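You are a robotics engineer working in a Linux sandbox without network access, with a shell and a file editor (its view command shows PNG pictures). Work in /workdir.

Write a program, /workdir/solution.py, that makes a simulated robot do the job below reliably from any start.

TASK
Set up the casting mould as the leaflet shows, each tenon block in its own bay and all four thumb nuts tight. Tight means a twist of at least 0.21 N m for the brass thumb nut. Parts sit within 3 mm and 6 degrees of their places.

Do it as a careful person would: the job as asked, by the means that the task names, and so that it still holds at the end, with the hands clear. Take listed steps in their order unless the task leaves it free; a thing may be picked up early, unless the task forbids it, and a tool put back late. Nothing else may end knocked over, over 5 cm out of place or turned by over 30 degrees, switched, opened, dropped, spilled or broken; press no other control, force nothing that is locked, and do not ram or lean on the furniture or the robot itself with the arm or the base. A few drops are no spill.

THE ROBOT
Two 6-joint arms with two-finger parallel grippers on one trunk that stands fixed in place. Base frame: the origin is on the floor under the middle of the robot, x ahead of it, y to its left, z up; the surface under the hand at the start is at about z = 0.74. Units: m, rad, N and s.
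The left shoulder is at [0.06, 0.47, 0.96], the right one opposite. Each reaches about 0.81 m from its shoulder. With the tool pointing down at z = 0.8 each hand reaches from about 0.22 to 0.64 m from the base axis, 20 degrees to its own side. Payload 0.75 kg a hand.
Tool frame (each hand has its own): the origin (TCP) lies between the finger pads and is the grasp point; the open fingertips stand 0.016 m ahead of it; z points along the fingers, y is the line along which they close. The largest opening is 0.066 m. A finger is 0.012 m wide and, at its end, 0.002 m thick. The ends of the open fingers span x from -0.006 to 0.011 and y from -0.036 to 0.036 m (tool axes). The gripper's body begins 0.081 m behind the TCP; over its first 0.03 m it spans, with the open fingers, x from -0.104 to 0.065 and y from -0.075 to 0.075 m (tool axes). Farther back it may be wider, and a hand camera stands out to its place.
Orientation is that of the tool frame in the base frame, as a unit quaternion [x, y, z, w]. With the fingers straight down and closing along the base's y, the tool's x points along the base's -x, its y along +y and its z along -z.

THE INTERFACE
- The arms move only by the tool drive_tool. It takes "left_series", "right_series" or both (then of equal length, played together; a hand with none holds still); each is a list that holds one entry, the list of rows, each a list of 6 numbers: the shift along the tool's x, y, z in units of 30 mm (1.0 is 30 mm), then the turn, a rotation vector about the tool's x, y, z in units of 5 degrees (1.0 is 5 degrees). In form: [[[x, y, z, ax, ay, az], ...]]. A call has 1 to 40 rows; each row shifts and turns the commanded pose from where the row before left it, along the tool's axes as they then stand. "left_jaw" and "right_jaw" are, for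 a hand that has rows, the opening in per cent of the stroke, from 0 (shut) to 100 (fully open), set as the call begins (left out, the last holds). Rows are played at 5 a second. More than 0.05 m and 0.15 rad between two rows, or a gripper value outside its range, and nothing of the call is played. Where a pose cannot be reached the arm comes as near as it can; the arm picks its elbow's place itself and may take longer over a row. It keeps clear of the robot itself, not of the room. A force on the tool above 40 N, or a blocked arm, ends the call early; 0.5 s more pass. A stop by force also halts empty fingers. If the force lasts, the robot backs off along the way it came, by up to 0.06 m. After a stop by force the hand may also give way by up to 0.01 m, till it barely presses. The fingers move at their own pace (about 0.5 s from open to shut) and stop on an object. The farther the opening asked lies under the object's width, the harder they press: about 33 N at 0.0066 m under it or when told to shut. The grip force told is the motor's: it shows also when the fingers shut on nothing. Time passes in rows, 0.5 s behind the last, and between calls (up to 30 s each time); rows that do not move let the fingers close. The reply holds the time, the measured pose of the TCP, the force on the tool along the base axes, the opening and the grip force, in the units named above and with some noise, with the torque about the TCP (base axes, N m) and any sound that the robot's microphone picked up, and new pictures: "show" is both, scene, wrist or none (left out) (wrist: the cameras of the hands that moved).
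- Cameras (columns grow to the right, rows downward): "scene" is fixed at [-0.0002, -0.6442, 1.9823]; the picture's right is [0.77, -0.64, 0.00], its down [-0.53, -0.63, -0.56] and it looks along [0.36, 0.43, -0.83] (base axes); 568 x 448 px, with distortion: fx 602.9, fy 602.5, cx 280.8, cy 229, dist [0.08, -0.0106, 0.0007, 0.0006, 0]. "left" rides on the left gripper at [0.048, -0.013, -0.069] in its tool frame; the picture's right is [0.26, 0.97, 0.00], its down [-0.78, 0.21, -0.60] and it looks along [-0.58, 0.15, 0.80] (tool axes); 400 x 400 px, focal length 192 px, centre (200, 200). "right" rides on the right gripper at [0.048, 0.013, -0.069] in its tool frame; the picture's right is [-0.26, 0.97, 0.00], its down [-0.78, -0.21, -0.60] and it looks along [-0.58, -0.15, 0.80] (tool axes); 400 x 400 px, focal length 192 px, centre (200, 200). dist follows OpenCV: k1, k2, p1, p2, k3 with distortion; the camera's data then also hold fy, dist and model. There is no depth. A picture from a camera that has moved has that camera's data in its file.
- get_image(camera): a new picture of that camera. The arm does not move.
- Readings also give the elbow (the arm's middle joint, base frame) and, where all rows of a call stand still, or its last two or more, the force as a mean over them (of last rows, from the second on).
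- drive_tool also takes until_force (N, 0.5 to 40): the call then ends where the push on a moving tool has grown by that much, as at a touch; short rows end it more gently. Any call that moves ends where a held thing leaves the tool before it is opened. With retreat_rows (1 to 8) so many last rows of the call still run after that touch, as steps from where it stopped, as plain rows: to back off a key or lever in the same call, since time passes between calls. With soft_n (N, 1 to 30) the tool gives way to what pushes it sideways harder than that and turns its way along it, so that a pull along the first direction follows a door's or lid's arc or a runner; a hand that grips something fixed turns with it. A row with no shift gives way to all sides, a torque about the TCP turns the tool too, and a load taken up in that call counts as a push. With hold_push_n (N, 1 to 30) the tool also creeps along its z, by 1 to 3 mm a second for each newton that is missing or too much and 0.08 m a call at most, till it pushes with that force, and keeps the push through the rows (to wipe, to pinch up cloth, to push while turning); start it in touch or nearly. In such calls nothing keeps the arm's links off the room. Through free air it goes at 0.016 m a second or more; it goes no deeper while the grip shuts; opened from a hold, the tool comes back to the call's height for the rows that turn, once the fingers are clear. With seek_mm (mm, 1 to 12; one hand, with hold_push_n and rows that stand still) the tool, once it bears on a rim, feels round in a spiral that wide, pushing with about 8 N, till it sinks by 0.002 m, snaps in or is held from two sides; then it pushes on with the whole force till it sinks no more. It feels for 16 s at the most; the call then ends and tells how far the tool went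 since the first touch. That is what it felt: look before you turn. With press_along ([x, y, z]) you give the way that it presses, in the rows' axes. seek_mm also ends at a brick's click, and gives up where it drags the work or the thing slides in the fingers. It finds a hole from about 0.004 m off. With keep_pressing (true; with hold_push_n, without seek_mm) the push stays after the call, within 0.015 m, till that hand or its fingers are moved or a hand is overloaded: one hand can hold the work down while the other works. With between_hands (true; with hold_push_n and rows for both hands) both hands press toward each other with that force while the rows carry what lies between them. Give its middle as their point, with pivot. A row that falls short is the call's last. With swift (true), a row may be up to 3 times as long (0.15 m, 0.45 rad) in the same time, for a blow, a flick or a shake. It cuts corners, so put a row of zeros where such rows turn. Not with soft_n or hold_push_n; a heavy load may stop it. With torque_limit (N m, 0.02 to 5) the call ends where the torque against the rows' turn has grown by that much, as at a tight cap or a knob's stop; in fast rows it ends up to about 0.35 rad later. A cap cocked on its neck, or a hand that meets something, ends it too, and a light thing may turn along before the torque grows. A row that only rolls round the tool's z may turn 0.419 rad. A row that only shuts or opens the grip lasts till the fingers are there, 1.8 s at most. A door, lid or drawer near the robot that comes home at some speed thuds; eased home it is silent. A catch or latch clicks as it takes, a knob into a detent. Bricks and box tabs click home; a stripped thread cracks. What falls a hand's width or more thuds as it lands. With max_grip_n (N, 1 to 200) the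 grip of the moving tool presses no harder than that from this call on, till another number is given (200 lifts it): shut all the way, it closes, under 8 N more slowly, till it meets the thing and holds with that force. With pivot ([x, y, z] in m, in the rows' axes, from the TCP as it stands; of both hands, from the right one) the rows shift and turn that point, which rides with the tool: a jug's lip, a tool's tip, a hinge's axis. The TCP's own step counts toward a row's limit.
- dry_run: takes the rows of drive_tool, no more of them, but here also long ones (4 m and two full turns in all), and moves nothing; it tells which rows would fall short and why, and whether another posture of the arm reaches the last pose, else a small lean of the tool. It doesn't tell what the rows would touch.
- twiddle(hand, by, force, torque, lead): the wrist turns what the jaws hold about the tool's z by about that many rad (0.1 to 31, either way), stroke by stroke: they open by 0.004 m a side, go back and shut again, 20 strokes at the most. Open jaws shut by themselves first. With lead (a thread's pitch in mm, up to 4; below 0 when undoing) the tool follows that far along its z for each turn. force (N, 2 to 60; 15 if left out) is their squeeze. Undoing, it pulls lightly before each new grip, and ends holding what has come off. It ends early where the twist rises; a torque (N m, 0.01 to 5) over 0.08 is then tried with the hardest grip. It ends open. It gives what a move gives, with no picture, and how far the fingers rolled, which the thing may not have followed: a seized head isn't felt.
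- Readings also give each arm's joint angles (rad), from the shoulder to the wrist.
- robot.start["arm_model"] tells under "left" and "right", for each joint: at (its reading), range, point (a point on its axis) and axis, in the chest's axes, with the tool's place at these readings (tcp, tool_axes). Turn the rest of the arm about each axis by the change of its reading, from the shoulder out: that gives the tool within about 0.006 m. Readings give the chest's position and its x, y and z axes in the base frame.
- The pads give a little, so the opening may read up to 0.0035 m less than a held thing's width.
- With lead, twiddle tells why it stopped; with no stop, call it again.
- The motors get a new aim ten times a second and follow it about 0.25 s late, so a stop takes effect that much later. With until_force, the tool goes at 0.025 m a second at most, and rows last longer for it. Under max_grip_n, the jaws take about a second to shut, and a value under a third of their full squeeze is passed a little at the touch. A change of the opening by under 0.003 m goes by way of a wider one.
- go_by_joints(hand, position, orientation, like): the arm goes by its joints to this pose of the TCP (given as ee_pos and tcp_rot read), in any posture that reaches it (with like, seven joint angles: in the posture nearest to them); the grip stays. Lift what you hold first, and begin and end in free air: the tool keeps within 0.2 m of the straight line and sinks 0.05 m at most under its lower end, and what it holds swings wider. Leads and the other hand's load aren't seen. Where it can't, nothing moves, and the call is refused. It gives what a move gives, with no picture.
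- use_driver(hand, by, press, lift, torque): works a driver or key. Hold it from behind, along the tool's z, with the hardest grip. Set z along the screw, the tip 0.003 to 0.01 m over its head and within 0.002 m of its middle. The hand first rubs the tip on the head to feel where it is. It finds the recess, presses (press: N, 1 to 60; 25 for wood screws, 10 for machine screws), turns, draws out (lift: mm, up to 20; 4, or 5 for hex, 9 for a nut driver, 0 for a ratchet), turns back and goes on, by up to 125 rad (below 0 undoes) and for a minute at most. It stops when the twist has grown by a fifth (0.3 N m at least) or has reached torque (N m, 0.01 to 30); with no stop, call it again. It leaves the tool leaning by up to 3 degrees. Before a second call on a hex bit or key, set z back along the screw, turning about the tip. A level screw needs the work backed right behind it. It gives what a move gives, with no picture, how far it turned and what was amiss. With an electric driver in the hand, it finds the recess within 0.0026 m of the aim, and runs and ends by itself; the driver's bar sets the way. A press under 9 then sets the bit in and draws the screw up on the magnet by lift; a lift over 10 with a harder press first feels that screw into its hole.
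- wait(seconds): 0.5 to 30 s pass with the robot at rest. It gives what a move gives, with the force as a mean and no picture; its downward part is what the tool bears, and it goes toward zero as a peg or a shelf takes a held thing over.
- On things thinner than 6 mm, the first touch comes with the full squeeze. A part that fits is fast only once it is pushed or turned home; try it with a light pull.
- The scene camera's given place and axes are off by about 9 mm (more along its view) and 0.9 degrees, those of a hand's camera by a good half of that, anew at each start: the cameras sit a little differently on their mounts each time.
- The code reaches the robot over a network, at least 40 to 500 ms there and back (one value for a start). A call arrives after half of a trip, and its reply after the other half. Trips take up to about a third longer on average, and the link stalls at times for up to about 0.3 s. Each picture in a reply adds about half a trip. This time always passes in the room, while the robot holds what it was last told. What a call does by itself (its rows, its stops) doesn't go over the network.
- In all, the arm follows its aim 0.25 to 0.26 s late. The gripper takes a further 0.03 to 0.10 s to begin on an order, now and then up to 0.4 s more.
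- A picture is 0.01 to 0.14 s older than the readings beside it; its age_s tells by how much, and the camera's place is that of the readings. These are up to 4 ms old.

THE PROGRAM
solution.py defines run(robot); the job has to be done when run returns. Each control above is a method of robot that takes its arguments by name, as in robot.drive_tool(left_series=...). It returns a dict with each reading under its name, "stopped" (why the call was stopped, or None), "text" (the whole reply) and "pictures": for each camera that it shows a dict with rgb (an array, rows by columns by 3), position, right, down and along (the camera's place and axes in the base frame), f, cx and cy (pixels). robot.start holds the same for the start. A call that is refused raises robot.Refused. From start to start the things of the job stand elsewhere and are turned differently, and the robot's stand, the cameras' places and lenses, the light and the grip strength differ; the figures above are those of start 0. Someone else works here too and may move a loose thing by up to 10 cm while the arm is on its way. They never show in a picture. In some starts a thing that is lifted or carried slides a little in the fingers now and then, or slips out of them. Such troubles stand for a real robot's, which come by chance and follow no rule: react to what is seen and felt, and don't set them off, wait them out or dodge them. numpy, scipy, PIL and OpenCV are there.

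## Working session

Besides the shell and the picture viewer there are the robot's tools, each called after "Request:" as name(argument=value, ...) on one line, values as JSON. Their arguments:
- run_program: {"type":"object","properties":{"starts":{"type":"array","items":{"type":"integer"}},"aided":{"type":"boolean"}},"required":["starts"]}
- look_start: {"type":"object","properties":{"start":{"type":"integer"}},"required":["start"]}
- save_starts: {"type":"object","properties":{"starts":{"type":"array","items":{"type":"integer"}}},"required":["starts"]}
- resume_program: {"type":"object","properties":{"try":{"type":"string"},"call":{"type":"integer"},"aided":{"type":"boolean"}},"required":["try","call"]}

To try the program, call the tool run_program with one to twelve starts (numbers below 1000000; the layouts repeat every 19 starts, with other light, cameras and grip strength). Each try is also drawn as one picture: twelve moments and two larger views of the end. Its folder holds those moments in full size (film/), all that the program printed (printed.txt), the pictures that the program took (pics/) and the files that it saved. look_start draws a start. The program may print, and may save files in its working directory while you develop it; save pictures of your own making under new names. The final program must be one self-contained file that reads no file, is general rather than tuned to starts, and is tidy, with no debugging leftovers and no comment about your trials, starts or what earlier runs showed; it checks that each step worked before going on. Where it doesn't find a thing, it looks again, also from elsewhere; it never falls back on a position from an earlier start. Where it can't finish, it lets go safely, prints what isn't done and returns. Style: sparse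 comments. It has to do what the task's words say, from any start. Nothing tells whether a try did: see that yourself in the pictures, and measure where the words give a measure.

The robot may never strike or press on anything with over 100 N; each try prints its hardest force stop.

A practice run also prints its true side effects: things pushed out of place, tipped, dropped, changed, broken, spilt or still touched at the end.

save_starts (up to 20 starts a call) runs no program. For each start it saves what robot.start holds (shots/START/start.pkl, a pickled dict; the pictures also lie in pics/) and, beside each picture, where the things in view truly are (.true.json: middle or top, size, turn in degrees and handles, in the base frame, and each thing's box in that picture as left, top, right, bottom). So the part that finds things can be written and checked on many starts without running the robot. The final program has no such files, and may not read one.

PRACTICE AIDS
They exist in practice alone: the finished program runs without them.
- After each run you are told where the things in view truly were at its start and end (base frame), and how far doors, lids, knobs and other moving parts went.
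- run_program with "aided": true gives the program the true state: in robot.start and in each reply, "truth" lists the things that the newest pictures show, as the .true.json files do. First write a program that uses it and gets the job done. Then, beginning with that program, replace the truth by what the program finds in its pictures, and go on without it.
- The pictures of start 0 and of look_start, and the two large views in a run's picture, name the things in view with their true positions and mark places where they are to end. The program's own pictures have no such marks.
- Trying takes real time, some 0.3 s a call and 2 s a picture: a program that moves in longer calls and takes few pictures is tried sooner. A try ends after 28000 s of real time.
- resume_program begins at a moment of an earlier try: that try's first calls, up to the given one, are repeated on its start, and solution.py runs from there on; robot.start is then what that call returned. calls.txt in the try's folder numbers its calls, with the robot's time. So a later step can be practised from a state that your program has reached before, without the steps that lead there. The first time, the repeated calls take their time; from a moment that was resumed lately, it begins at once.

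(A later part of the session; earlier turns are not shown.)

```bash
cd /workdir; cat src/e_world.py
```

```text
# ---------------------------------------------------------------- finding things

class Sight(View):
    """A view that also knows how strongly each pixel speaks for or against each hue."""

    def sort_colours(self, scene):
        grid = np.mgrid[4:self.size[0]:8, 4:self.size[1]:8].reshape(2, -1).T
        _, stuff, normal, _ = cast(scene + self.hand, self.T[:3, 3], self.rays(grid))
        log = np.log(self.smooth + 12)
        cast_of = log[grid[:, 1], grid[:, 0]] - LOG_COLOUR[stuff]
        wooden = np.isin(stuff, [MATERIAL['table'], MATERIAL['tray']])
        wood = wooden & (normal[:, 2] > 0.9) & (np.ptp(cast_of, axis=1) < 0.3)
        log -= np.median(cast_of[wood], 0) if wood.sum() > 20 else 0
        u, v, light = log[..., 0] - log[..., 1], log[..., 2] - log[..., 1], log.max(2) - np.log(112)
        glare = np.where((self.smooth.max(2) > 225) & (light > 0.65), (-10 * v).clip(0, 0.4), -1)
        scores = {
            'red': (u - 0.50) / 0.12,
            'green': np.minimum(-u - 0.03, -v - 0.1) / 0.07,
            'blue': (cv2.GaussianBlur(v, (0, 0), 0.8) - 0.18) / 0.1,
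            'gold': np.maximum((-v - 0.62) / 0.12, glare),
            'pale': np.minimum.reduce([(0.15 - np.abs(u)) / 0.05, (0.21 - np.abs(v)) / 0.06, (light - 0.05) / 0.1])}
        weight = ((light + 0.9) / 0.3).clip(0, 1)
        dark_grey = (np.hypot(u, v) < 0.17) & (light < -0.35)
        self.hues = {hue: (score.clip(-1, 1) * weight * np.where(dark_grey, 0.3, 1)).astype(np.float32)
                     for hue, score in scores.items()}
        # The plies on the blue block's sides blur to grey, which stands out from wood only.
        wooden = cv2.resize(wooden.reshape(-1, len(range(4, self.size[1], 8))).T.astype(np.uint8), self.size) > 0
        beside_blue = cv2.dilate(cv2.erode(self.hues['blue'], np.ones((2, 2))), np.ones((31, 31))) > 0.5
        plies = beside_blue & (cv2.blur(v - u, (3, 3)) > -0.22) & (cv2.blur(light, (3, 3)) < 0.15)
        self.hues['blue'] = np.where(plies, np.maximum(self.hues['blue'], 0.6 * wooden), self.hues['blue'])
        ply = np.ones([2 * int(1.6 * MM * self.focus[0] / max(self.T[2, 3] - 0.05, 0.07)) + 1] * 2)
        for block in BLOCKS:
            self.hues[block.hue] = cv2.morphologyEx(self.hues[block.hue], cv2.MORPH_CLOSE, ply)

    def coarse_rays(self):
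        return self.rays(np.indices(self.size[::-1] // 2)[::-1].reshape(2, -1).T * 2 + 0.5)

    def render(self, scene):
        """Depth and owner of every pixel, at half resolution."""
        depth, _, _, owner = cast(scene + self.hand, self.T[:3, 3], self.coarse_rays())
        return depth.reshape(self.size[::-1] // 2), owner.reshape(self.size[::-1] // 2)

    def overlap(self, kind, poses, evidence, depth):
        """For each pose of a part: the evidence summed over its outline, and its visible area in pixels."""
        R, p = poses[:, :3, :3].transpose(0, 2, 1), poses[:, None, :3, 3] - self.T[:3, 3]
        points = kind.skin @ R + p
        facing = -np.einsum('nki,nki->nk', kind.normals @ R, points)
        z = np.maximum(points @ self.T[:3, 2], 1e-3)
        pixel = np.rint(self.project(points + self.T[:3, 3])).astype(int)
        x, y = pixel[..., 0].clip(0, self.size[0] - 1), pixel[..., 1].clip(0, self.size[1] - 1)
        seen = (x == pixel[..., 0]) & (y == pixel[..., 1]) & (depth[y // 2, x // 2] > z - 5 * MM)
        area = kind.areas * facing.clip(0) * self.focus[0] ** 2 / z ** 3 * seen
        return (area * evidence[y, x]).sum(1), area.sum(1)


def climb(merit, mean, sigma, count=250, rounds=6):
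    """Maximise by sampling ever more closely about the best samples. Gives the best one and its merit."""
    best = np.array([mean], float)
    for k in range(rounds):
        parents = best[RANDOM.integers(len(best), size=count)]
        swarm = np.vstack([best, parents + RANDOM.standard_normal(parents.shape) * sigma * 0.55 ** k])
        merits = merit(swarm)
        best = swarm[np.argsort(-merits)[:12]]
    return best[0], merits.max()


def poses_of(positions, R):
    T = np.tile(np.eye(4), (len(positions), 1, 1))
    T[:, :3, 3], T[:, :3, :3] = positions, R
    return T


def turns_by(vectors):
    return Rotation.from_rotvec(vectors).as_matrix()


class Ground:
    """Heights of whatever a thing could rest on, round a point."""

    def __init__(self, scene, centre):
        self.corner = centre[:2] - 0.15
        xy = self.corner + np.indices((101, 101)).reshape(2, -1).T * 3 * MM
        eye = np.array([*centre[:2], 20.0])
        rays = np.column_stack([xy, np.zeros(len(xy))]) - eye
        depth = cast([body for body in scene if body not in STUD_BODIES + [CLIPS]], eye, rays)[0]
        self.heights = np.where(np.isfinite(depth), eye[2] * (1 - depth), TABLE_Z).reshape(101, 101)

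    def __call__(self, points):
        cell = np.rint((points[..., :2] - self.corner) / (3 * MM)).astype(int).clip(0, 100)
        return self.heights[cell[..., 0], cell[..., 1]]


def overlaps(kind, poses, seen):
    return sum(np.array(view.overlap(kind, poses, evidence, depth)) for view, evidence, depth in seen)


def best_resting(kind, R, near, ground, seen):
    """Where a part that lies in the attitude R covers the most evidence."""
    def poses(x):
        return poses_of(np.column_stack([x[:, :2], ground(x) + kind.depth(R)]), turns_by(x[:, 2:] * UP) @ R)

    sigma = np.array([*[0.004 + 0.2 * kind.half.max()] * 2, 1.8 if kind.is_round or kind is END_WALL else 1.0])
    effort = (70, 5) if kind.is_round else (150, 7)
    x, _ = climb(lambda x: overlaps(kind, poses(x), seen)[0], (*near[:2], 0), sigma, *effort)
    return poses(x[None])[0]


def best_leaning(kind, start, slant, ground, seen):
    """The pose near a first guess, at any tilt, in which a part touches the ground and covers the most evidence."""
    def poses(x):
        return poses_of(start[:3, 3] + x[:, :3], turns_by(x[:, 3:]) @ start[:3, :3])

    def merit(x):
        T = poses(x)
        rim = kind.rim @ T[:, :3, :3].transpose(0, 2, 1) + T[:, None, :3, 3]
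        afloat = np.abs((rim[..., 2] - ground(rim)).min(1))
        score, area = overlaps(kind, T, seen)
        return score / (area.mean() + 1) - 0.015 * (afloat / MM - 1.5).clip(0)

    return poses(climb(merit, np.zeros(6), np.r_[[3 * MM] * 3, [1.5 * slant] * 3], 120, 6)[0][None])[0]


def lying_flat(kind, T, ground):
    """The nearest pose in which a part rests on level ground."""
    up = T[2, :3]
    if kind.is_round:
        ups = [np.r_[unit(up[:2] + 1e-9) * norm(R[2, :2]), (R @ turn[:3, :3])[2, 2]]
               for R in kind.rests for turn in kind.turns]
    else:
        ups = [sign * axis for axis in np.eye(3) if axis @ kind.half < 0.05 for sign in (1, -1)]
    axis = T[:3, :3] @ max(ups, key=lambda candidate: candidate @ up)
    R = rot(unit(np.cross(axis, UP)) * np.arccos(min(axis[2], 1))) @ T[:3, :3]
    level = np.percentile(ground(apply(pose(T[:3, 3], R), kind.rim * 0.9)), 95)
    return pose((*T[:2, 3], level + kind.depth(R)), R)


def find_tray(picture):
    """The working frame in the base frame, from a picture that shows the tray and the plate."""
    view, cell = Sight(picture), 6 * MM
    x, y = np.meshgrid(np.arange(0.0, 1.1, cell), np.arange(-0.8, 0.8, cell), indexing='ij')
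    pixels = view.project(np.dstack([x, y, np.full_like(x, TRAY_HEIGHT + 8 * MM)]))
    log = np.log(view.colours(pixels) + 12)
    yellowish = (log[..., 1] - log[..., 2]).clip(-0.1, 0.5)
    light = log[..., 1] - np.median(log[..., 1])
    wood = (yellowish * (light + 0.3).clip(0, 0.8) * view.inside(pixels)).astype(np.float32)
    gx, gy = np.meshgrid(np.arange(-40, 41) * cell, np.arange(-80, 81) * cell, indexing='ij')
    best = (-1, None)
    for yaw in np.arange(-24, 25, 3) * DEG:
        local = np.dstack([gx, gy, 0 * gx]) @ rot_z(yaw)
        on_tray, on_plate = (((local > body.shape.low) & (local < body.shape.high))[..., :2].all(2)
                             for body in (TRAY, PLATE))
        match = cv2.matchTemplate(wood, (on_tray & ~on_plate).astype(np.float32), cv2.TM_CCOEFF_NORMED)
        i, j = np.unravel_index(match.argmax(), match.shape)
        if match[i, j] > best[0]:
            best = (match[i, j], pose((x[i + 40, j + 80], y[i + 40, j + 80], TRAY_HEIGHT), rot_z(yaw)))
    told, view.T = view.T, inv(best[1]) @ view.T
    _, fit = locate_camera(view, FURNITURE, spread(10, 0.9))
    ahead = view.project([[0, 0, 0], [0, 0.1, 0], [0, -0.1, 0]])
    view.T = told
    middle, left, right = view.on_level(ahead, TRAY_HEIGHT)
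    return pose(middle, rot_z(np.arctan2(right[0] - left[0], left[1] - right[1]))), fit


class World:
    """What is known of the things on the table."""

    def __init__(self):
        self.parts = []

    def scene(self, *without):
        return [body for body in FURNITURE + self.parts if body not in without]

    def loose(self, kind):
        return [part for part in self.parts if part.kind is kind and part.seat is None]

    def find_leaflet(self, views):
        strip = np.array([(0, y, h) for y in range(-205, 206, 10) for h in (-12, 8, 20, 40)]) * MM @ LEAFLET_LEAN.T
        sign = np.tile([-1, 1, 1, 1], len(strip) // 4)
        seen = [(view, view.render(self.scene(LEAFLET, TABLE))[0]) for view in views]

        def merit(x):
            points = strip @ turns_by(x[:, 2:] * UP).transpose(0, 2, 1) + (x * [1, 1, 0] - 7 * MM * UP)[:, None]
            total = 0
            for view, depth in seen:
                pixel = view.project(points)
                u, v = np.rint(pixel).astype(int).clip(0, view.size - 1).transpose(2, 0, 1)
                total += (view.hues['pale'][v, u] * sign * view.inside(pixel) * np.isinf(depth[v // 2, u // 2])).sum(1)
            return total

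        x, _ = climb(merit, (0.2, 0.0, 0.0), np.array([0.015, 0.1, 3 * DEG]), 600, 7)
        LEAFLET.T = pose((*x[:2], -7 * MM), rot_z(x[2]))
        locate_body(LEAFLET, views, self.scene(), spread((5, 8, 1), (0.1, 0.5, 1.2)))

    def coverage(self, part, view):
        """The share of a part's visible outline that has its hue, and that outline's area."""
        hue = view.hues[part.kind.hue]
        points = apply(part.T, part.kind.skin)
        facing = ((part.kind.normals @ part.T[:3, :3].T) * (view.T[:3, 3] - points)).sum(1)
        z = (points - view.T[:3, 3]) @ view.T[:3, 2]
        pixel = view.project(points)
        seen = (facing > 0) & view.inside(pixel, 1) & (z > 0.02)
        if seen.any():
            seen[seen] = cast(self.scene(part) + view.hand, view.T[:3, 3], points[seen] - view.T[:3, 3])[0] > 0.99
        if not seen.any():
            return 0.0, 0.0
        area = (part.kind.areas * facing * view.focus[0] ** 2 / z ** 3)[seen]
        x, y = np.rint(pixel[seen]).astype(int).T
        return np.average(hue[y, x] > 0, weights=area * (0.1 + np.abs(hue[y, x]))), area.sum()

    def coverage_in(self, part, views):
        share, area = np.array([self.coverage(part, view) for view in views]).T
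        return share @ area / max(area.sum(), 1)

    def missing(self):
        return [kind for kind in KINDS if sum(part.kind is kind for part in self.parts) < kind.count]

    def check_racks(self, views):
        for kind, T in RACKED:
            self.parts.append(Part(kind, T.copy()))
        for part in self.parts[::-1]:
            part.fit = locate_body(part, views, self.scene(), spread((1, 2, 0.2), (0.3, 0.3, 0.7)))[1]
            part.racked = True
            if part.fit < 0.22 or self.coverage_in(part, views) < 0.4:
                self.parts.remove(part)

    def absorb(self, view, *spared):
        """Forget the parts that a view shows to be gone, and add those that it shows anew."""
        for part in [part for part in self.parts if part.seat is None and part not in spared]:
            share, area = self.coverage(part, view)
            distance = norm(part.T[:3, 3] - view.T[:3, 3])
            if area > max(2 * part.kind.quarter * (view.focus[0] / distance) ** 2, 60) and distance < 0.45:
                if share < 0.2:
                    self.parts.remove(part)
                elif len(part.views) == 1:
                    self.refit(part, part.views + [view])
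        settled = [part.kind for part in self.parts if part.racked or part.seat]
        self.discover(view, [kind for kind in KINDS if settled.count(kind) < kind.count])

    def discover(self, view, kinds):
        """Add parts of some kinds where a view shows blobs of their hue that nothing known accounts for."""
        scene = self.scene()
        depth, owner = view.render(scene)
        hit = view.T[:3, 3] + view.coarse_rays() * depth.reshape(-1, 1).clip(0, 9)
        near = ((hit > [-0.3, -0.66, -0.02]) & (hit < [0.36, 0.5, 0.2])).all(1).reshape(depth.shape)
        barred = ~near | (owner >= len(scene)) | (owner == scene.index(LEAFLET))
        for hue in ('blue', 'green', 'red', 'pale', 'gold'):
            sought = [kind for kind in kinds if kind.hue == hue]
            if not sought:
                continue
            alike = [k for k, body in enumerate(scene) if body in STUD_BODIES
                     or isinstance(body, Part) and (body.kind.hue == hue or hue in ('pale', 'gold'))]
            known = cv2.dilate((barred | np.isin(owner, alike)).astype(np.uint8), np.ones((3, 3))) > 0
            evidence = np.where(known.repeat(2, 0).repeat(2, 1), view.hues[hue].clip(max=0), view.hues[hue])
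            count, labels, stats, _ = cv2.connectedComponentsWithStats(
                cv2.morphologyEx((evidence > 0.1).astype(np.uint8), cv2.MORPH_OPEN, np.ones((2, 2))))
            for k in sorted(range(1, count), key=lambda k: -stats[k, 4])[:10]:
                blob = np.argwhere((labels == k) & (evidence > 0))[:, ::-1]
                for _ in range(3):
                    part = self.explain(view, sought, blob, evidence, depth) if len(blob) > 14 else None
                    if part is None:
                        break
                    rim = np.rint(view.project(apply(part.T, part.kind.rim))).clip(-9999, 9999).astype(np.int32)
                    covered = cv2.fillConvexPoly(np.zeros(evidence.shape, np.uint8), cv2.convexHull(rim), 1)
                    taken = cv2.dilate(covered, np.ones((5, 5))) > 0
                    evidence[taken] = evidence[taken].clip(max=0)
                    blob = blob[evidence[blob[:, 1], blob[:, 0]] > 0]

    def explain(self, view, kinds, blob, evidence, depth):
        """Add the resting part that best covers a blob of unexplained pixels, if any does."""
        middle = blob[norm(blob - blob.mean(0), axis=1).argmin()]
        ray, distance = view.rays(middle)[0], depth[middle[1] // 2, middle[0] // 2]
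        foot, scale = view.T[:3, 3] + ray * distance, (view.focus[0] / distance) ** 2
        kinds = [kind for kind in kinds if len(blob) > 0.8 * kind.quarter * scale]
        if not kinds:
            return None
        ground, seen, found = Ground(self.scene(), foot), [(view, cv2.GaussianBlur(evidence, (0, 0), 0.8), depth)], []
        for kind in kinds:
            for R in kind.rests:
                T = best_resting(kind, R, foot + ray * kind.depth(R) / ray[2], ground, seen)
                score, area = overlaps(kind, T[None], seen)[:, 0]
                if score > max(0.3 * area, 10) and area > 1.2 * kind.quarter * scale:
                    found.append((score * (1 if R is kind.rests[0] else 0.85), kind, T))
        if not found:
            return None
        _, kind, T = max(found, key=lambda entry: entry[0])
        part, before = Part(kind, T), self.parts
        rivals = self.crossing(part)
        if any(rival.seat or rival.kind.quarter > kind.quarter for rival in rivals):
            return None
        self.parts = [other for other in before if other not in rivals] + [part]
        if self.refit(part, [view]) < max([0.15] + [0.8 * rival.fit for rival in rivals if rival.kind is kind]):
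            self.parts = before
            return None
        return part

    def crossing(self, part):
        """The other parts that would share a part's space."""
        return [other for other in self.parts if other is not part and any(
            clearance(apply(a.T, a.kind.skin * 0.6), [b]) < 0 for a, b in ((part, other), (other, part)))]

    def review(self, views, parts=None):
        """Fit each loose part to the views that show it best, and drop the doubtful and the surplus ones."""
        for part in parts or [part for part in self.parts if part.seat is None and not part.racked]:
            area = np.array([self.coverage(part, view)[1] for view in views])
            best = [views[k] for k in np.argsort(-area)[:4] if area[k] > 0.08 * area.max()]
            if not best or self.refit(part, best, thorough=True) < 0.15 or self.coverage_in(part, views) < 0.4:
                self.parts.remove(part)
        self.prune()

    def prune(self):
        for part in sorted(self.parts, key=lambda part: part.fit):
            surplus = sum(other.kind is part.kind for other in self.parts) > part.kind.count
            if part.seat is None and not part.racked and (surplus or self.crossing(part)):
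                self.parts.remove(part)

    def refit(self, part, views, thorough=False):
        """Sharpen a loose part's pose in some views. Gives the support that its edges find."""
        kind, scene, start = part.kind, self.scene(), part.T
        part.views, part.racked = views, False
        ground, slant, results = Ground(self.scene(part), start[:3, 3]), np.clip(0.2 / kind.half.max(), 2, 15), []

        def is_level(T):
            return np.ptp(ground(T[:3, 3] + (kind.rim @ T[:3, :3].T) * np.linspace(0.3, 1, 4)[:, None, None])) < 2 * MM

        def settle(T):
            part.T = lying_flat(kind, T, ground)
            fit = locate_body(part, views, scene, spread((3, 3, 0.3), (0.2, 0.2, slant)))[1]
            results.append((fit, 0.06 * is_level(part.T) + 0.03 * (part.T[2, 2] > 0.9), part.T))
            return fit * is_level(part.T)

        def polish(T):
            part.T = T
            fit = locate_body(part, views, scene, spread(2, slant * 0.4))[1]
            results.append((fit, -0.25 * is_level(part.T), part.T))

        if settle(start) < 0.45 or thorough:
            seen = [(view, *self.evidence_for(part, view)) for view in views]
            rested = [best_resting(kind, R, start[:3, 3], ground, seen) for R in kind.rests]
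            order = np.argsort(-overlaps(kind, np.array(rested), seen)[0])
            for T in rested:
                settle(T)
            if kind in BLOCKS or kind is END_WALL:
                settle(rested[0] @ pose(R=rot_z(np.pi if kind is END_WALL else np.pi / 2)))
            if not all(map(is_level, [start, rested[0]])) or max(result[0] for result in results) < 0.3:
                polish(start)
                for T in (start, rested[0], rested[order[0] or order[1]]):
                    polish(best_leaning(kind, T, slant * DEG, ground, seen))
            scores = overlaps(kind, np.array([T for *_, T in results]), seen)[0]
            shares = scores / max(scores.max(), 1)
            results = [(fit, bonus + share, T) for (fit, bonus, T), share in zip(results, shares)]
        part.fit, _, T = max(results, key=lambda result: result[0] + result[1])
        part.T = kind.upright(T)
        if kind in BLOCKS and abs(T[2, 0]) < 0.7:
            top = max((kind.upright(T @ pose(R=rot_x(a))) for a in (0, np.pi / 2)), key=lambda face: face[2, 2])
            part.T = top @ pose(R=rot_x(np.pi / 2 * (self.stripes(top, part.views) > 0.06)))
        return part.fit

    def confirm(self, part, view):
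        """Refit a loose part with a close view. Gives whether it is still about there."""
        share, area = self.coverage(part, view)
        if area < 150:
            return True
        if share > 0.65:
            if part.racked:
                locate_body(part, [view], self.scene(), spread((1, 1, 0.2), (0.3, 0.3, 0.7)))
            else:
                self.refit(part, [view] + part.views[:2])
        there = share > 0.65 and self.support(part, view) > 0.3 and self.coverage(part, view)[0] > 0.7
        if not there and share > 0.2:
            there = self.refit(part, [view], thorough=True) > 0.2 and self.coverage(part, view)[0] > 0.6
        if not there:
            self.parts.remove(part)
        elif part.kind is NUT and abs(part.T[2, 2]) > 0.97:
            self.check_hub(part, view)
        return there

    def check_hub(self, nut, view):
        """Find which way up a nut lies. Its hub shows only faintly, but with the hub up its disc lies lower."""
        seen, place, fits, poses = nut.T, nut.T[:3, 3], [], []
        for T, play in ((pose(place), 0.3), (pose(place, rot_x(np.pi)), 0.3), (pose(place - 3 * MM * UP), 4)):
            nut.T = T
            fits.append(locate_body(nut, [view], self.scene(), spread((3, 3, play), 0.2))[1])
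            poses.append(nut.T)
        hub_up = fits[1] - fits[0] + 0.03 * (place[2] - nut.T[2, 3]) / MM > 0.05
        nut.T = seen if hub_up == (seen[2, 2] < 0) else poses[int(hub_up)]

    def support(self, body, view):
        """How well a body's edges lie on those of a picture, from 0 to 1."""
        edges = Edges(view, [body], self.scene(body) + [body] + view.hand, 3.0).search(3)
        fit = (edges.score * np.exp(-0.5 * (edges.offset / edges.slack / 0.8) ** 2)).max(1, initial=0)
        return float(np.average(fit, weights=edges.weight)) if len(fit) else 0.0

    def judge(self, part, views, fits, poses):
        """Merits of some poses of a part, from the support of their edges and the hue within their outlines."""
        score, area = np.zeros((2, len(poses)))
        for view in views:
            evidence, depth = self.evidence_for(part, view)
            for k, T in enumerate(poses):
                shown = view.render([Body(part.shape, T)])[0] < depth
                score[k], area[k] = score[k] + evidence[::2, ::2][shown].sum(), area[k] + shown.sum()
        return fits + score / max(area.mean(), 30) * (0.1 if part.kind.hue in ('pale', 'gold') else 0.5)

    def is_seated(self, part, seat, views):
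        """Whether a part is in a seat, as it is unless the views show it elsewhere or not at all."""
        kind, believed, slant = part.kind, part.T, np.clip(0.1 / part.kind.half.max(), 1, 5)
        part.T = seat.T.copy()
        if sum(self.coverage(part, view)[1] for view in views) < 120:
            return True
        found = []
        for T, cov in ((seat.T, spread((0.7, 0.7, 0.2), 0.3 * slant)), (believed, spread(3, 2 * slant))):
            part.T = T.copy()
            found.append((locate_body(part, views, self.scene(), cov)[1], part.T))
        part.T = found[0][1]
        shown = self.coverage_in(part, views) > 0.45
        if not shown or found[0][0] < 0.25:
            part.T = believed
            found.append((self.refit(part, views, thorough=True), part.T))
        merits = self.judge(part, views, *zip(*found))
        merits[0] += 0.08 if shown else -1
        part.fit, part.T = found[merits.argmax()]
        astray = norm(apply(kind.nearest(part.T, seat.T), kind.rim) - apply(seat.T, kind.rim), axis=1).max()
        return shown and astray < (5 if kind is NUT else 3) * MM

    def evidence_for(self, part, view):
        """A view's evidence for a part, less what other parts account for, and the depth of what may hide it."""
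        scene = self.scene(part, TABLE)
        depth, owner = view.render(scene)
        hue = view.hues[part.kind.hue]
        alike = [k for k, body in enumerate(scene)
                 if body is LEAFLET or body in self.parts and body.kind.hue == part.kind.hue]
        known = np.isin(owner, alike).repeat(2, 0).repeat(2, 1)
        return cv2.GaussianBlur(np.where(known, hue.clip(max=0), hue), (0, 0), 0.8), depth

    @staticmethod
    def stripes(T, views):
        """Contrast of the plies across a block's upper face. They show on its sides, not on its top."""
        x, y = np.meshgrid(np.linspace(-15, 15, 9), np.linspace(-11, 11, 33), indexing='ij')
        points, found = apply(T, np.dstack([x, y, np.full_like(x, 16)]) * MM), [0.0]
        for view in views:
            to_face, pixels = points.reshape(-1, 3) - view.T[:3, 3], view.project(points)
            if view.inside(pixels).all() and norm(pixels[4, 0] - pixels[4, -1]) > 12:
                if (cast(view.hand, view.T[:3, 3], to_face)[0] > 1).all():
                    profile = np.median(np.log(view.colours(pixels) + 12).mean(2), 0)
                    ticks = np.arange(len(profile))
                    found.append((profile - np.polyval(np.polyfit(ticks, profile, 4), ticks)).std())
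        return np.median(found[1:] or found)
```

```bash
cd /workdir; cat runs/039_start83/printed.txt; echo; cat runs/039_start78/printed.txt; echo; cat runs/039_start85/printed.txt; ls runs/039_start83/pics | wc -l; cat tmp/z_log.py; cat tmp/full.py
```

```text
blue tenon block at (46, 47) mm on the plate: the blue tenon block does not go in
end wall at (0, -83) mm on the plate: the right arm stopped: stopped in row 9 (right hand): the held thing left the tool; the commanded pose is now the measured one
end wall at (0, -83) mm on the plate: the end wall has slipped out of the fingers
bay wall at (69, 0) mm on the plate: the bay wall cannot be put in as it is held
bay wall at (69, 0) mm on the plate: the bay wall cannot be put in as it is held
bay wall at (69, 0) mm on the plate: the bay wall cannot be put in as it is held
bay wall at (69, 0) mm on the plate: the bay wall cannot be put in as it is held
bay wall at (69, 0) mm on the plate: the bay wall cannot be put in as it is held
bay wall at (69, 0) mm on the plate: the left arm stopped: stopped in row 9 (left hand): the held thing left the tool; the commanded pose is now the measured one
bay wall at (69, 0) mm on the plate: the bay wall cannot be put in as it is held
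bay wall at (69, 0) mm on the plate: the bay wall cannot be put in as it is held
bay wall at (69, 0) mm on the plate: the bay wall cannot be put in as it is held
bay wall at (69, 0) mm on the plate: the right arm stopped: stopped in row 1 (left hand): the held thing left the tool; the commanded pose is now the measured one
the bay wall has slipped out of the fingers
bay wall at (69, 0) mm on the plate: the bay wall cannot be put in as it is held
bay wall at (69, 0) mm on the plate: the bay wall cannot be put in as it is held
Not done: the bay wall at (69, 0) mm on the plate is not in place.
Not done: the bay wall at (23, 0) mm on the plate is not in place.
Not done: the bay wall at (-23, 0) mm on the plate is not in place.
Not done: the bay wall at (-69, 0) mm on the plate is not in place.
Not done: the clamp bar at (0, 42) mm on the plate is not in place.
Not done: the clamp bar at (0, -42) mm on the plate is not in place.
Not done: the washer at (96, 42) mm on the plate is not in place.
Not done: the washer at (96, -42) mm on the plate is not in place.
Not done: the washer at (-96, 42) mm on the plate is not in place.
Not done: the washer at (-96, -42) mm on the plate is not in place.
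Not done: the thumb nut at (96, 42) mm on the plate is not in place.
Not done: the thumb nut at (96, -42) mm on the plate is not in place.
Not done: the thumb nut at (-96, 42) mm on the plate is not in place.
Not done: the thumb nut at (-96, -42) mm on the plate is not in place.

end wall at (0, -83) mm on the plate: the left arm stopped: stopped in row 5 (left hand): the held thing left the tool; the commanded pose is now the measured one
bay wall at (69, 0) mm on the plate: the bay wall does not go in
bay wall at (69, 0) mm on the plate: the bay wall does not go in
bay wall at (69, 0) mm on the plate: the bay wall does not go in
bay wall at (69, 0) mm on the plate: the bay wall does not go in
bay wall at (69, 0) mm on the plate: the bay wall does not go in
bay wall at (69, 0) mm on the plate: the bay wall does not go in
bay wall at (69, 0) mm on the plate: the bay wall does not go in
bay wall at (69, 0) mm on the plate: the bay wall does not go in
bay wall at (69, 0) mm on the plate: the bay wall does not go in
bay wall at (69, 0) mm on the plate: the bay wall does not go in
bay wall at (69, 0) mm on the plate: the bay wall does not go in
bay wall at (69, 0) mm on the plate: the bay wall does not go in
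Not done: the bay wall at (69, 0) mm on the plate is not in place.
Not done: the bay wall at (23, 0) mm on the plate is not in place.
Not done: the bay wall at (-23, 0) mm on the plate is not in place.
Not done: the bay wall at (-69, 0) mm on the plate is not in place.
Not done: the clamp bar at (0, 42) mm on the plate is not in place.
Not done: the clamp bar at (0, -42) mm on the plate is not in place.
Not done: the washer at (96, 42) mm on the plate is not in place.
Not done: the washer at (96, -42) mm on the plate is not in place.
Not done: the washer at (-96, 42) mm on the plate is not in place.
Not done: the washer at (-96, -42) mm on the plate is not in place.
Not done: the thumb nut at (96, 42) mm on the plate is not in place.
Not done: the thumb nut at (96, -42) mm on the plate is not in place.
Not done: the thumb nut at (-96, 42) mm on the plate is not in place.
Not done: the thumb nut at (-96, -42) mm on the plate is not in place.

blue tenon block at (46, 47) mm on the plate: the blue tenon block does not go in
blue tenon block at (46, 47) mm on the plate: the blue tenon block cannot be put in as it is held
blue tenon block at (46, 47) mm on the plate: the blue tenon block cannot be put in as it is held
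The thumb nut at (96, 42) mm on the plate is tight: 0.39 N m were read.
The thumb nut at (96, -42) mm on the plate is tight: 0.43 N m were read.
The thumb nut at (-96, 42) mm on the plate is tight: 0.32 N m were read.
The thumb nut at (-96, -42) mm on the plate is tight: 0.36 N m were read.
1204

import pickle, time as _t, traceback, functools
np.set_printoptions(suppress=True,linewidth=200,precision=2)
def tilt_of(T): return np.arccos(np.clip(T[2,2],-1,1))
def wrap(a,period=2*np.pi): return (a+period/2)%period-period/2
class Tap:
    """dev only: logs every call"""
    def __init__(s,r): s.r=r;s.start=r.start;s.Refused=r.Refused;s.log=[];s.tag='';s.time=0
    def __getattr__(s,n):
        def f(**k):
            if s.time>G.get('cap',9e9): raise TimeoutError('cap')
            o=getattr(s.r,n)(**k);s.time=o.get('time') or s.time
            c=dict(o)
            if o.get('pictures'): c['pictures']={m:{a:b for a,b in p.items() if a!='rgb'} for m,p in o['pictures'].items()}
            s.log.append((n,k,c,s.tag,[(a.aim.copy(),a.errors.copy()) for a in s.__dict__.get('arms',[])]));return o
        return f
    def save(s,**extra): pickle.dump(dict(log=s.log,start=s.start,**extra),open('log.pkl','wb'))
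def pack(v): return dict(png=cv2.imencode('.png',v.rgb.astype(np.uint8))[1],T=v.T,focus=v.focus,centre=v.centre,dist=v.dist,q=getattr(v,'q',None),opening=getattr(v,'opening',None),hand=[h.T for h in v.hand],other=getattr(v,'other',None))
TR=[];LOOKS=[];G={}
def note(*a): TR.append('%d t%.0f '%(len(G['R'].log),G['R'].time)+' '.join(str(x) for x in a))
def mm(x,n=1): return (np.asarray(x)*1e3).round(n).tolist()
def gp(A,B): g=gap(A,B);return '%s%s'%(mm(g[:3]),(g[3:]/DEG).round(1).tolist())
def hook(cls,name,before=None,after=None):
    f=getattr(cls,name)
    def g(s,*a,**k):
        if before: before(s,*a,**k)
        r=f(s,*a,**k)
        if after: after(s,r,*a,**k)
        return r
    setattr(cls,name,g)
def _look(job,V,*arms,**kw):
    arm=arms[0];h=arm.held;n=len(LOOKS)
    for v,a in zip(V,arms):
        v.other=job.other(a).opening;H=[b.held for b in job.arms if b.held]
        LOOKS.append(dict(call=len(G['R'].log),view=pack(v),arm=a.name,leaflet=LEAFLET.T,plate=PLATE.T.copy(),parts=[(KINDS.index(p.kind),p.T,p.seat is not None) for p in job.world.parts],held=(KINDS.index(H[0].kind),H[0].T) if H else None,tool=a.tool(),grip=a.grip))
    dr=[norm(a.tool()[:3,3]-(inv(a.drift)@a.tool())[:3,3]) for a in arms]
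    note(' look#%d'%n,'cam',np.round(G['cam'][-len(arms):],2).tolist(),'dr',mm(dr),'pl',mm(PLATE.T[:2,3])+[round(float(yaw_of(PLATE.T)/DEG),1)],*(('held'+G['J'],gp(G.get('grip',arm.grip),arm.grip),'at',mm(h.T[:3,3]),'w%.1f'%arm.opening) if h else ()))
hook(Job,'look',lambda j,a,*b,**kw:G.update(grip=a.grip),_look)
hook(Arm,'place_view',after=lambda s,r,*a:G.setdefault('cam',[]).append(r[1]))
hook(Arm,'miss',after=lambda s,r,*a:G.setdefault('m',[]).append(float(round(r*1e3,1))))
hook(Arm,'land',lambda s,*a,**k:G.update(m=[]),lambda s,r,*a,**k:note(' land',G['m']))
hook(Job,'peck',after=lambda s,r,arm,seat,mouth,k:note('  peck',k%4,gp(mouth,arm.tool()@arm.grip)))
hook(Job,'slide_in',lambda s,arm,seat,*a:note('  sunk',mm(s.sunk(arm,seat))),lambda s,r,arm,seat,*a:r and note('  in',mm(s.sunk(arm,seat))))
hook(Job,'hang_in',lambda s,arm,seat,*a:note('  sunk',mm(s.sunk(arm,seat))),lambda s,r,arm,seat,g,mouth,*a:note('  in' if r else '  out',mm(s.sunk(arm,seat)),'y',mm(gap(mouth,arm.tool()@arm.grip)[1]),'sway',mm(s.sway[arm])))
hook(Job,'hand_over',lambda s,g,seat:note('HAND OVER',g.name),lambda s,r,g,seat:note(' handed',r,mm(apply(inv(s.other(g).grip),PINCH)),'w%.1f'%s.other(g).opening))
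hook(Job,'follow_slots',after=lambda s,r,seat,v:note('  slots',mm(seat.T[:2,3]),'%.2f'%(yaw_of(seat.T)/DEG-90),[gp(e.T,e.part.T) for e in s.steps[1]]))
hook(Job,'check_seat',after=lambda s,r,seat,*a:(seat.part and (G.get('insp') or seat.kind is END_WALL and any(b.part for b in s.steps[2]))) or note(' SEATED' if seat.part else ' NOT SEATED',seat,G.pop('J',''),'' if seat.part else gp(seat.T,seat.kind.nearest(a[0].T,seat.T))+' fit%.2f'%a[0].fit))
hook(Job,'search',lambda s,k,*a:note('search',k.name),lambda s,r,k,*a:note(' searched',[(mm(p.T[:3,3],0),round(tilt_of(p.T)/DEG),round(p.fit,2)) for p in s.world.loose(k)]))
hook(World,'judge',after=lambda s,r,p,v,f,T:G.update(J='%s%s'%(np.round(f,2).tolist(),r.round(2).tolist())))
hook(Job,'recover',lambda s:note('recover'))
hook(Job,'watch',after=lambda s,r,arm,sights,*p:note(' watch',len(r),mm(r[-1].camera(r[-1].q)[0][:3,3],0)))
hook(Job,'fill',lambda s,seat:snap(s,str(seat)))
def _choose(j,r,seat):
    p,part=r;note('plan',part.kind.name,mm(part.T[:3,3],0),'tilt%.0f'%(tilt_of(part.T)/DEG),p.arm.name,'c%.1f'%p.cost,'lean%.0f'%np.degrees(np.arccos(min(1,-p.tool[2,2]))),mm(apply(inv(part.T)@p.tool,PINCH),0),'direct' if p.direct else 'stop' if p.shove is None else 'SHOVE%s o%d'%(mm(p.shove,0),p.opening))
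hook(Job,'choose',after=_choose)
hook(World,'confirm',lambda s,p,v:G.update(T=p.T),lambda s,r,p,v:note(' confirm',r,'fit%.2f'%p.fit,gp(G['T'],p.kind.nearest(p.T,G['T']))))
hook(Job,'take',after=lambda s,r,plan,part:note(' taken',gp(inv(plan.tool)@G['pT'],plan.arm.grip)),before=lambda s,plan,part:G.update(pT=part.T))
hook(Job,'insert',lambda s,arm,seat:note('insert',seat))
hook(Job,'put_down',lambda s,*a:note('put down'))
_T0=Trouble.__init__
def _tr(s,*a): _T0(s,*a);note('TROUBLE',*[str(x).replace('stopped: stopped','stopped').replace('the force on the tool passed its limit at','FORCE')[:80] for x in a])
Trouble.__init__=_tr
SNAPS={};RESUME=None
def pk(p): return dict(kind=KINDS.index(p.kind),**{k:v for k,v in p.__dict__.items() if k not in('kind','shape','views','seat')})
def snap(job,name=''):
    seats=[s for st in job.steps for s in st];P=job.world.parts
    SNAPS[len(G['R'].log)]=pickle.dumps(dict(name=name,plate=PLATE.T.copy(),leaflet=LEAFLET.T,room=ROOM.T,parts=[pk(p) for p in P],seats=[({k:v for k,v in s.__dict__.items() if k not in('kind','part')},P.index(s.part) if s.part in P else None) for s in seats],
        arms=[{**{k:v for k,v in a.__dict__.items() if k not in('robot','held','reply','other','view')},'held':a.held and pk(a.held)} for a in job.arms],start={k:v for k,v in G['R'].start.items() if k!='pictures'},cams={n:{**p,'rgb':np.zeros((2,2,3),np.uint8)} for n,p in G['R'].start['pictures'].items()}))
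    note('SNAP',name)
def up(d):
    p=Part(KINDS[d['kind']],d['T']);p.__dict__.update({k:v for k,v in d.items() if k!='kind'});return p
def unsnap(job,S):
    PLATE.T[:]=S.get('plate',np.eye(4));LEAFLET.T,ROOM.T=S['leaflet'],S['room'];job.world.parts=P=[up(d) for d in S['parts']]
    for s,(d,k) in zip([s for st in job.steps for s in st],S['seats']):
        s.__dict__.update({a:b for a,b in d.items() if a not in('entry',) and (k is not None or s.kind is not NUT)})
        if k is not None: s.part=P[k];P[k].seat=s
    for a,d in zip(job.arms,S['arms']): a.__dict__.update(d);a.held=d['held'] and up(d['held']);a.unanchored=np.inf
def session(robot,body):
    R=Tap(robot);G['R']=R
    if RESUME:
        S=pickle.loads(RESUME);R.start={**S['start'],'pictures':S['cams']}
    job=Job(R);R.arms=job.arms;t=_t.process_time()
    if RESUME: unsnap(job,S)
    import builtins;globals()['print']=lambda *a,**k:None if k else note('PRINT',*a)
    try: body(job)
    except Exception as e: note(traceback.format_exc()[-900:]);builtins.print('EXC',repr(e))
    builtins.print('seated',sum(s.part is not None for st in job.steps for s in st),'stages',[s.stage for s in job.steps[-1]],'troubles',sum('TROUBLE' in l for l in TR),'cpu %.0f'%(_t.process_time()-t))
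    R.save(looks=LOOKS,views=[pack(v) for v in G.get('V',[])]);open('trace.txt','w').write('\n'.join(TR)+'\n');pickle.dump(SNAPS,open('snaps.pkl','wb'))
hook(Job,'survey',after=lambda j,V:(G.update(V=V),note('survey',[len(a.fixes) for a in j.arms],[len(j.world.loose(k)) for k in KINDS])))

def _tw(a,r):
    x=a.reply;n=a.name;G['tw']='tw%.2f Mz%.2f F%s w%.1f g%.0f'%(r,x[n+'_torque'][2],np.round(x[n+'_wrist_force']).astype(int).tolist(),a.opening,x[n+'_grip_force']);G['tp']=apply(a.tool(),PINCH)
    G['tw']+=' '.join(l for l in x['text'].split('\n') if not l.startswith(('left','right','time','chest')))
hook(Arm,'twist',after=_tw)
def _turn(j,r,st,att,jaw,**k):
    spot=st.seat.T[:3,3]+4*MM*UP;note('  turn',len(att)-1,jaw,G['tw'],'end',mm(G['tp']-spot),'back',mm(apply(st.arm.tool(),PINCH)-spot))
hook(Job,'sweep',after=_turn)
hook(Job,'straddle',after=lambda j,r,st,a:note('  straddled veer',mm(st.veer),'idle %.2f'%st.idle))
hook(Job,'gauge',after=lambda j,r,a,s:note('  gap',mm(r,2),mm(s.part.T[:2,3]-s.T[:2,3])))
hook(Stroke,'__init__',after=lambda s,r,*a:note('NUT',s.arm.name[0].upper(),'/%.0f'%np.degrees(np.arccos(min(1,-s.long[0][2,2]))),'arc%.0f'%((len(s.long)-1)*7.5)))
hook(Job,'run_down',lambda s,seat:snap(s,'run '+str(seat)))
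hook(Job,'tighten',lambda s,seat:snap(s,'tighten '+str(seat)),lambda s,r,seat:note('NUT twist %.2f'%seat.twist,[x.stage for x in s.steps[-1]]))
hook(Job,'inspect',lambda s:G.update(insp=1),lambda s,r:G.update(insp=0))
G['cap']=4300
def body(job):
    if not RESUME: job.survey()
    job.assemble()
    snap(job,'end')
    job.withdraw(); job.report()
def run(robot): session(robot,body)
```

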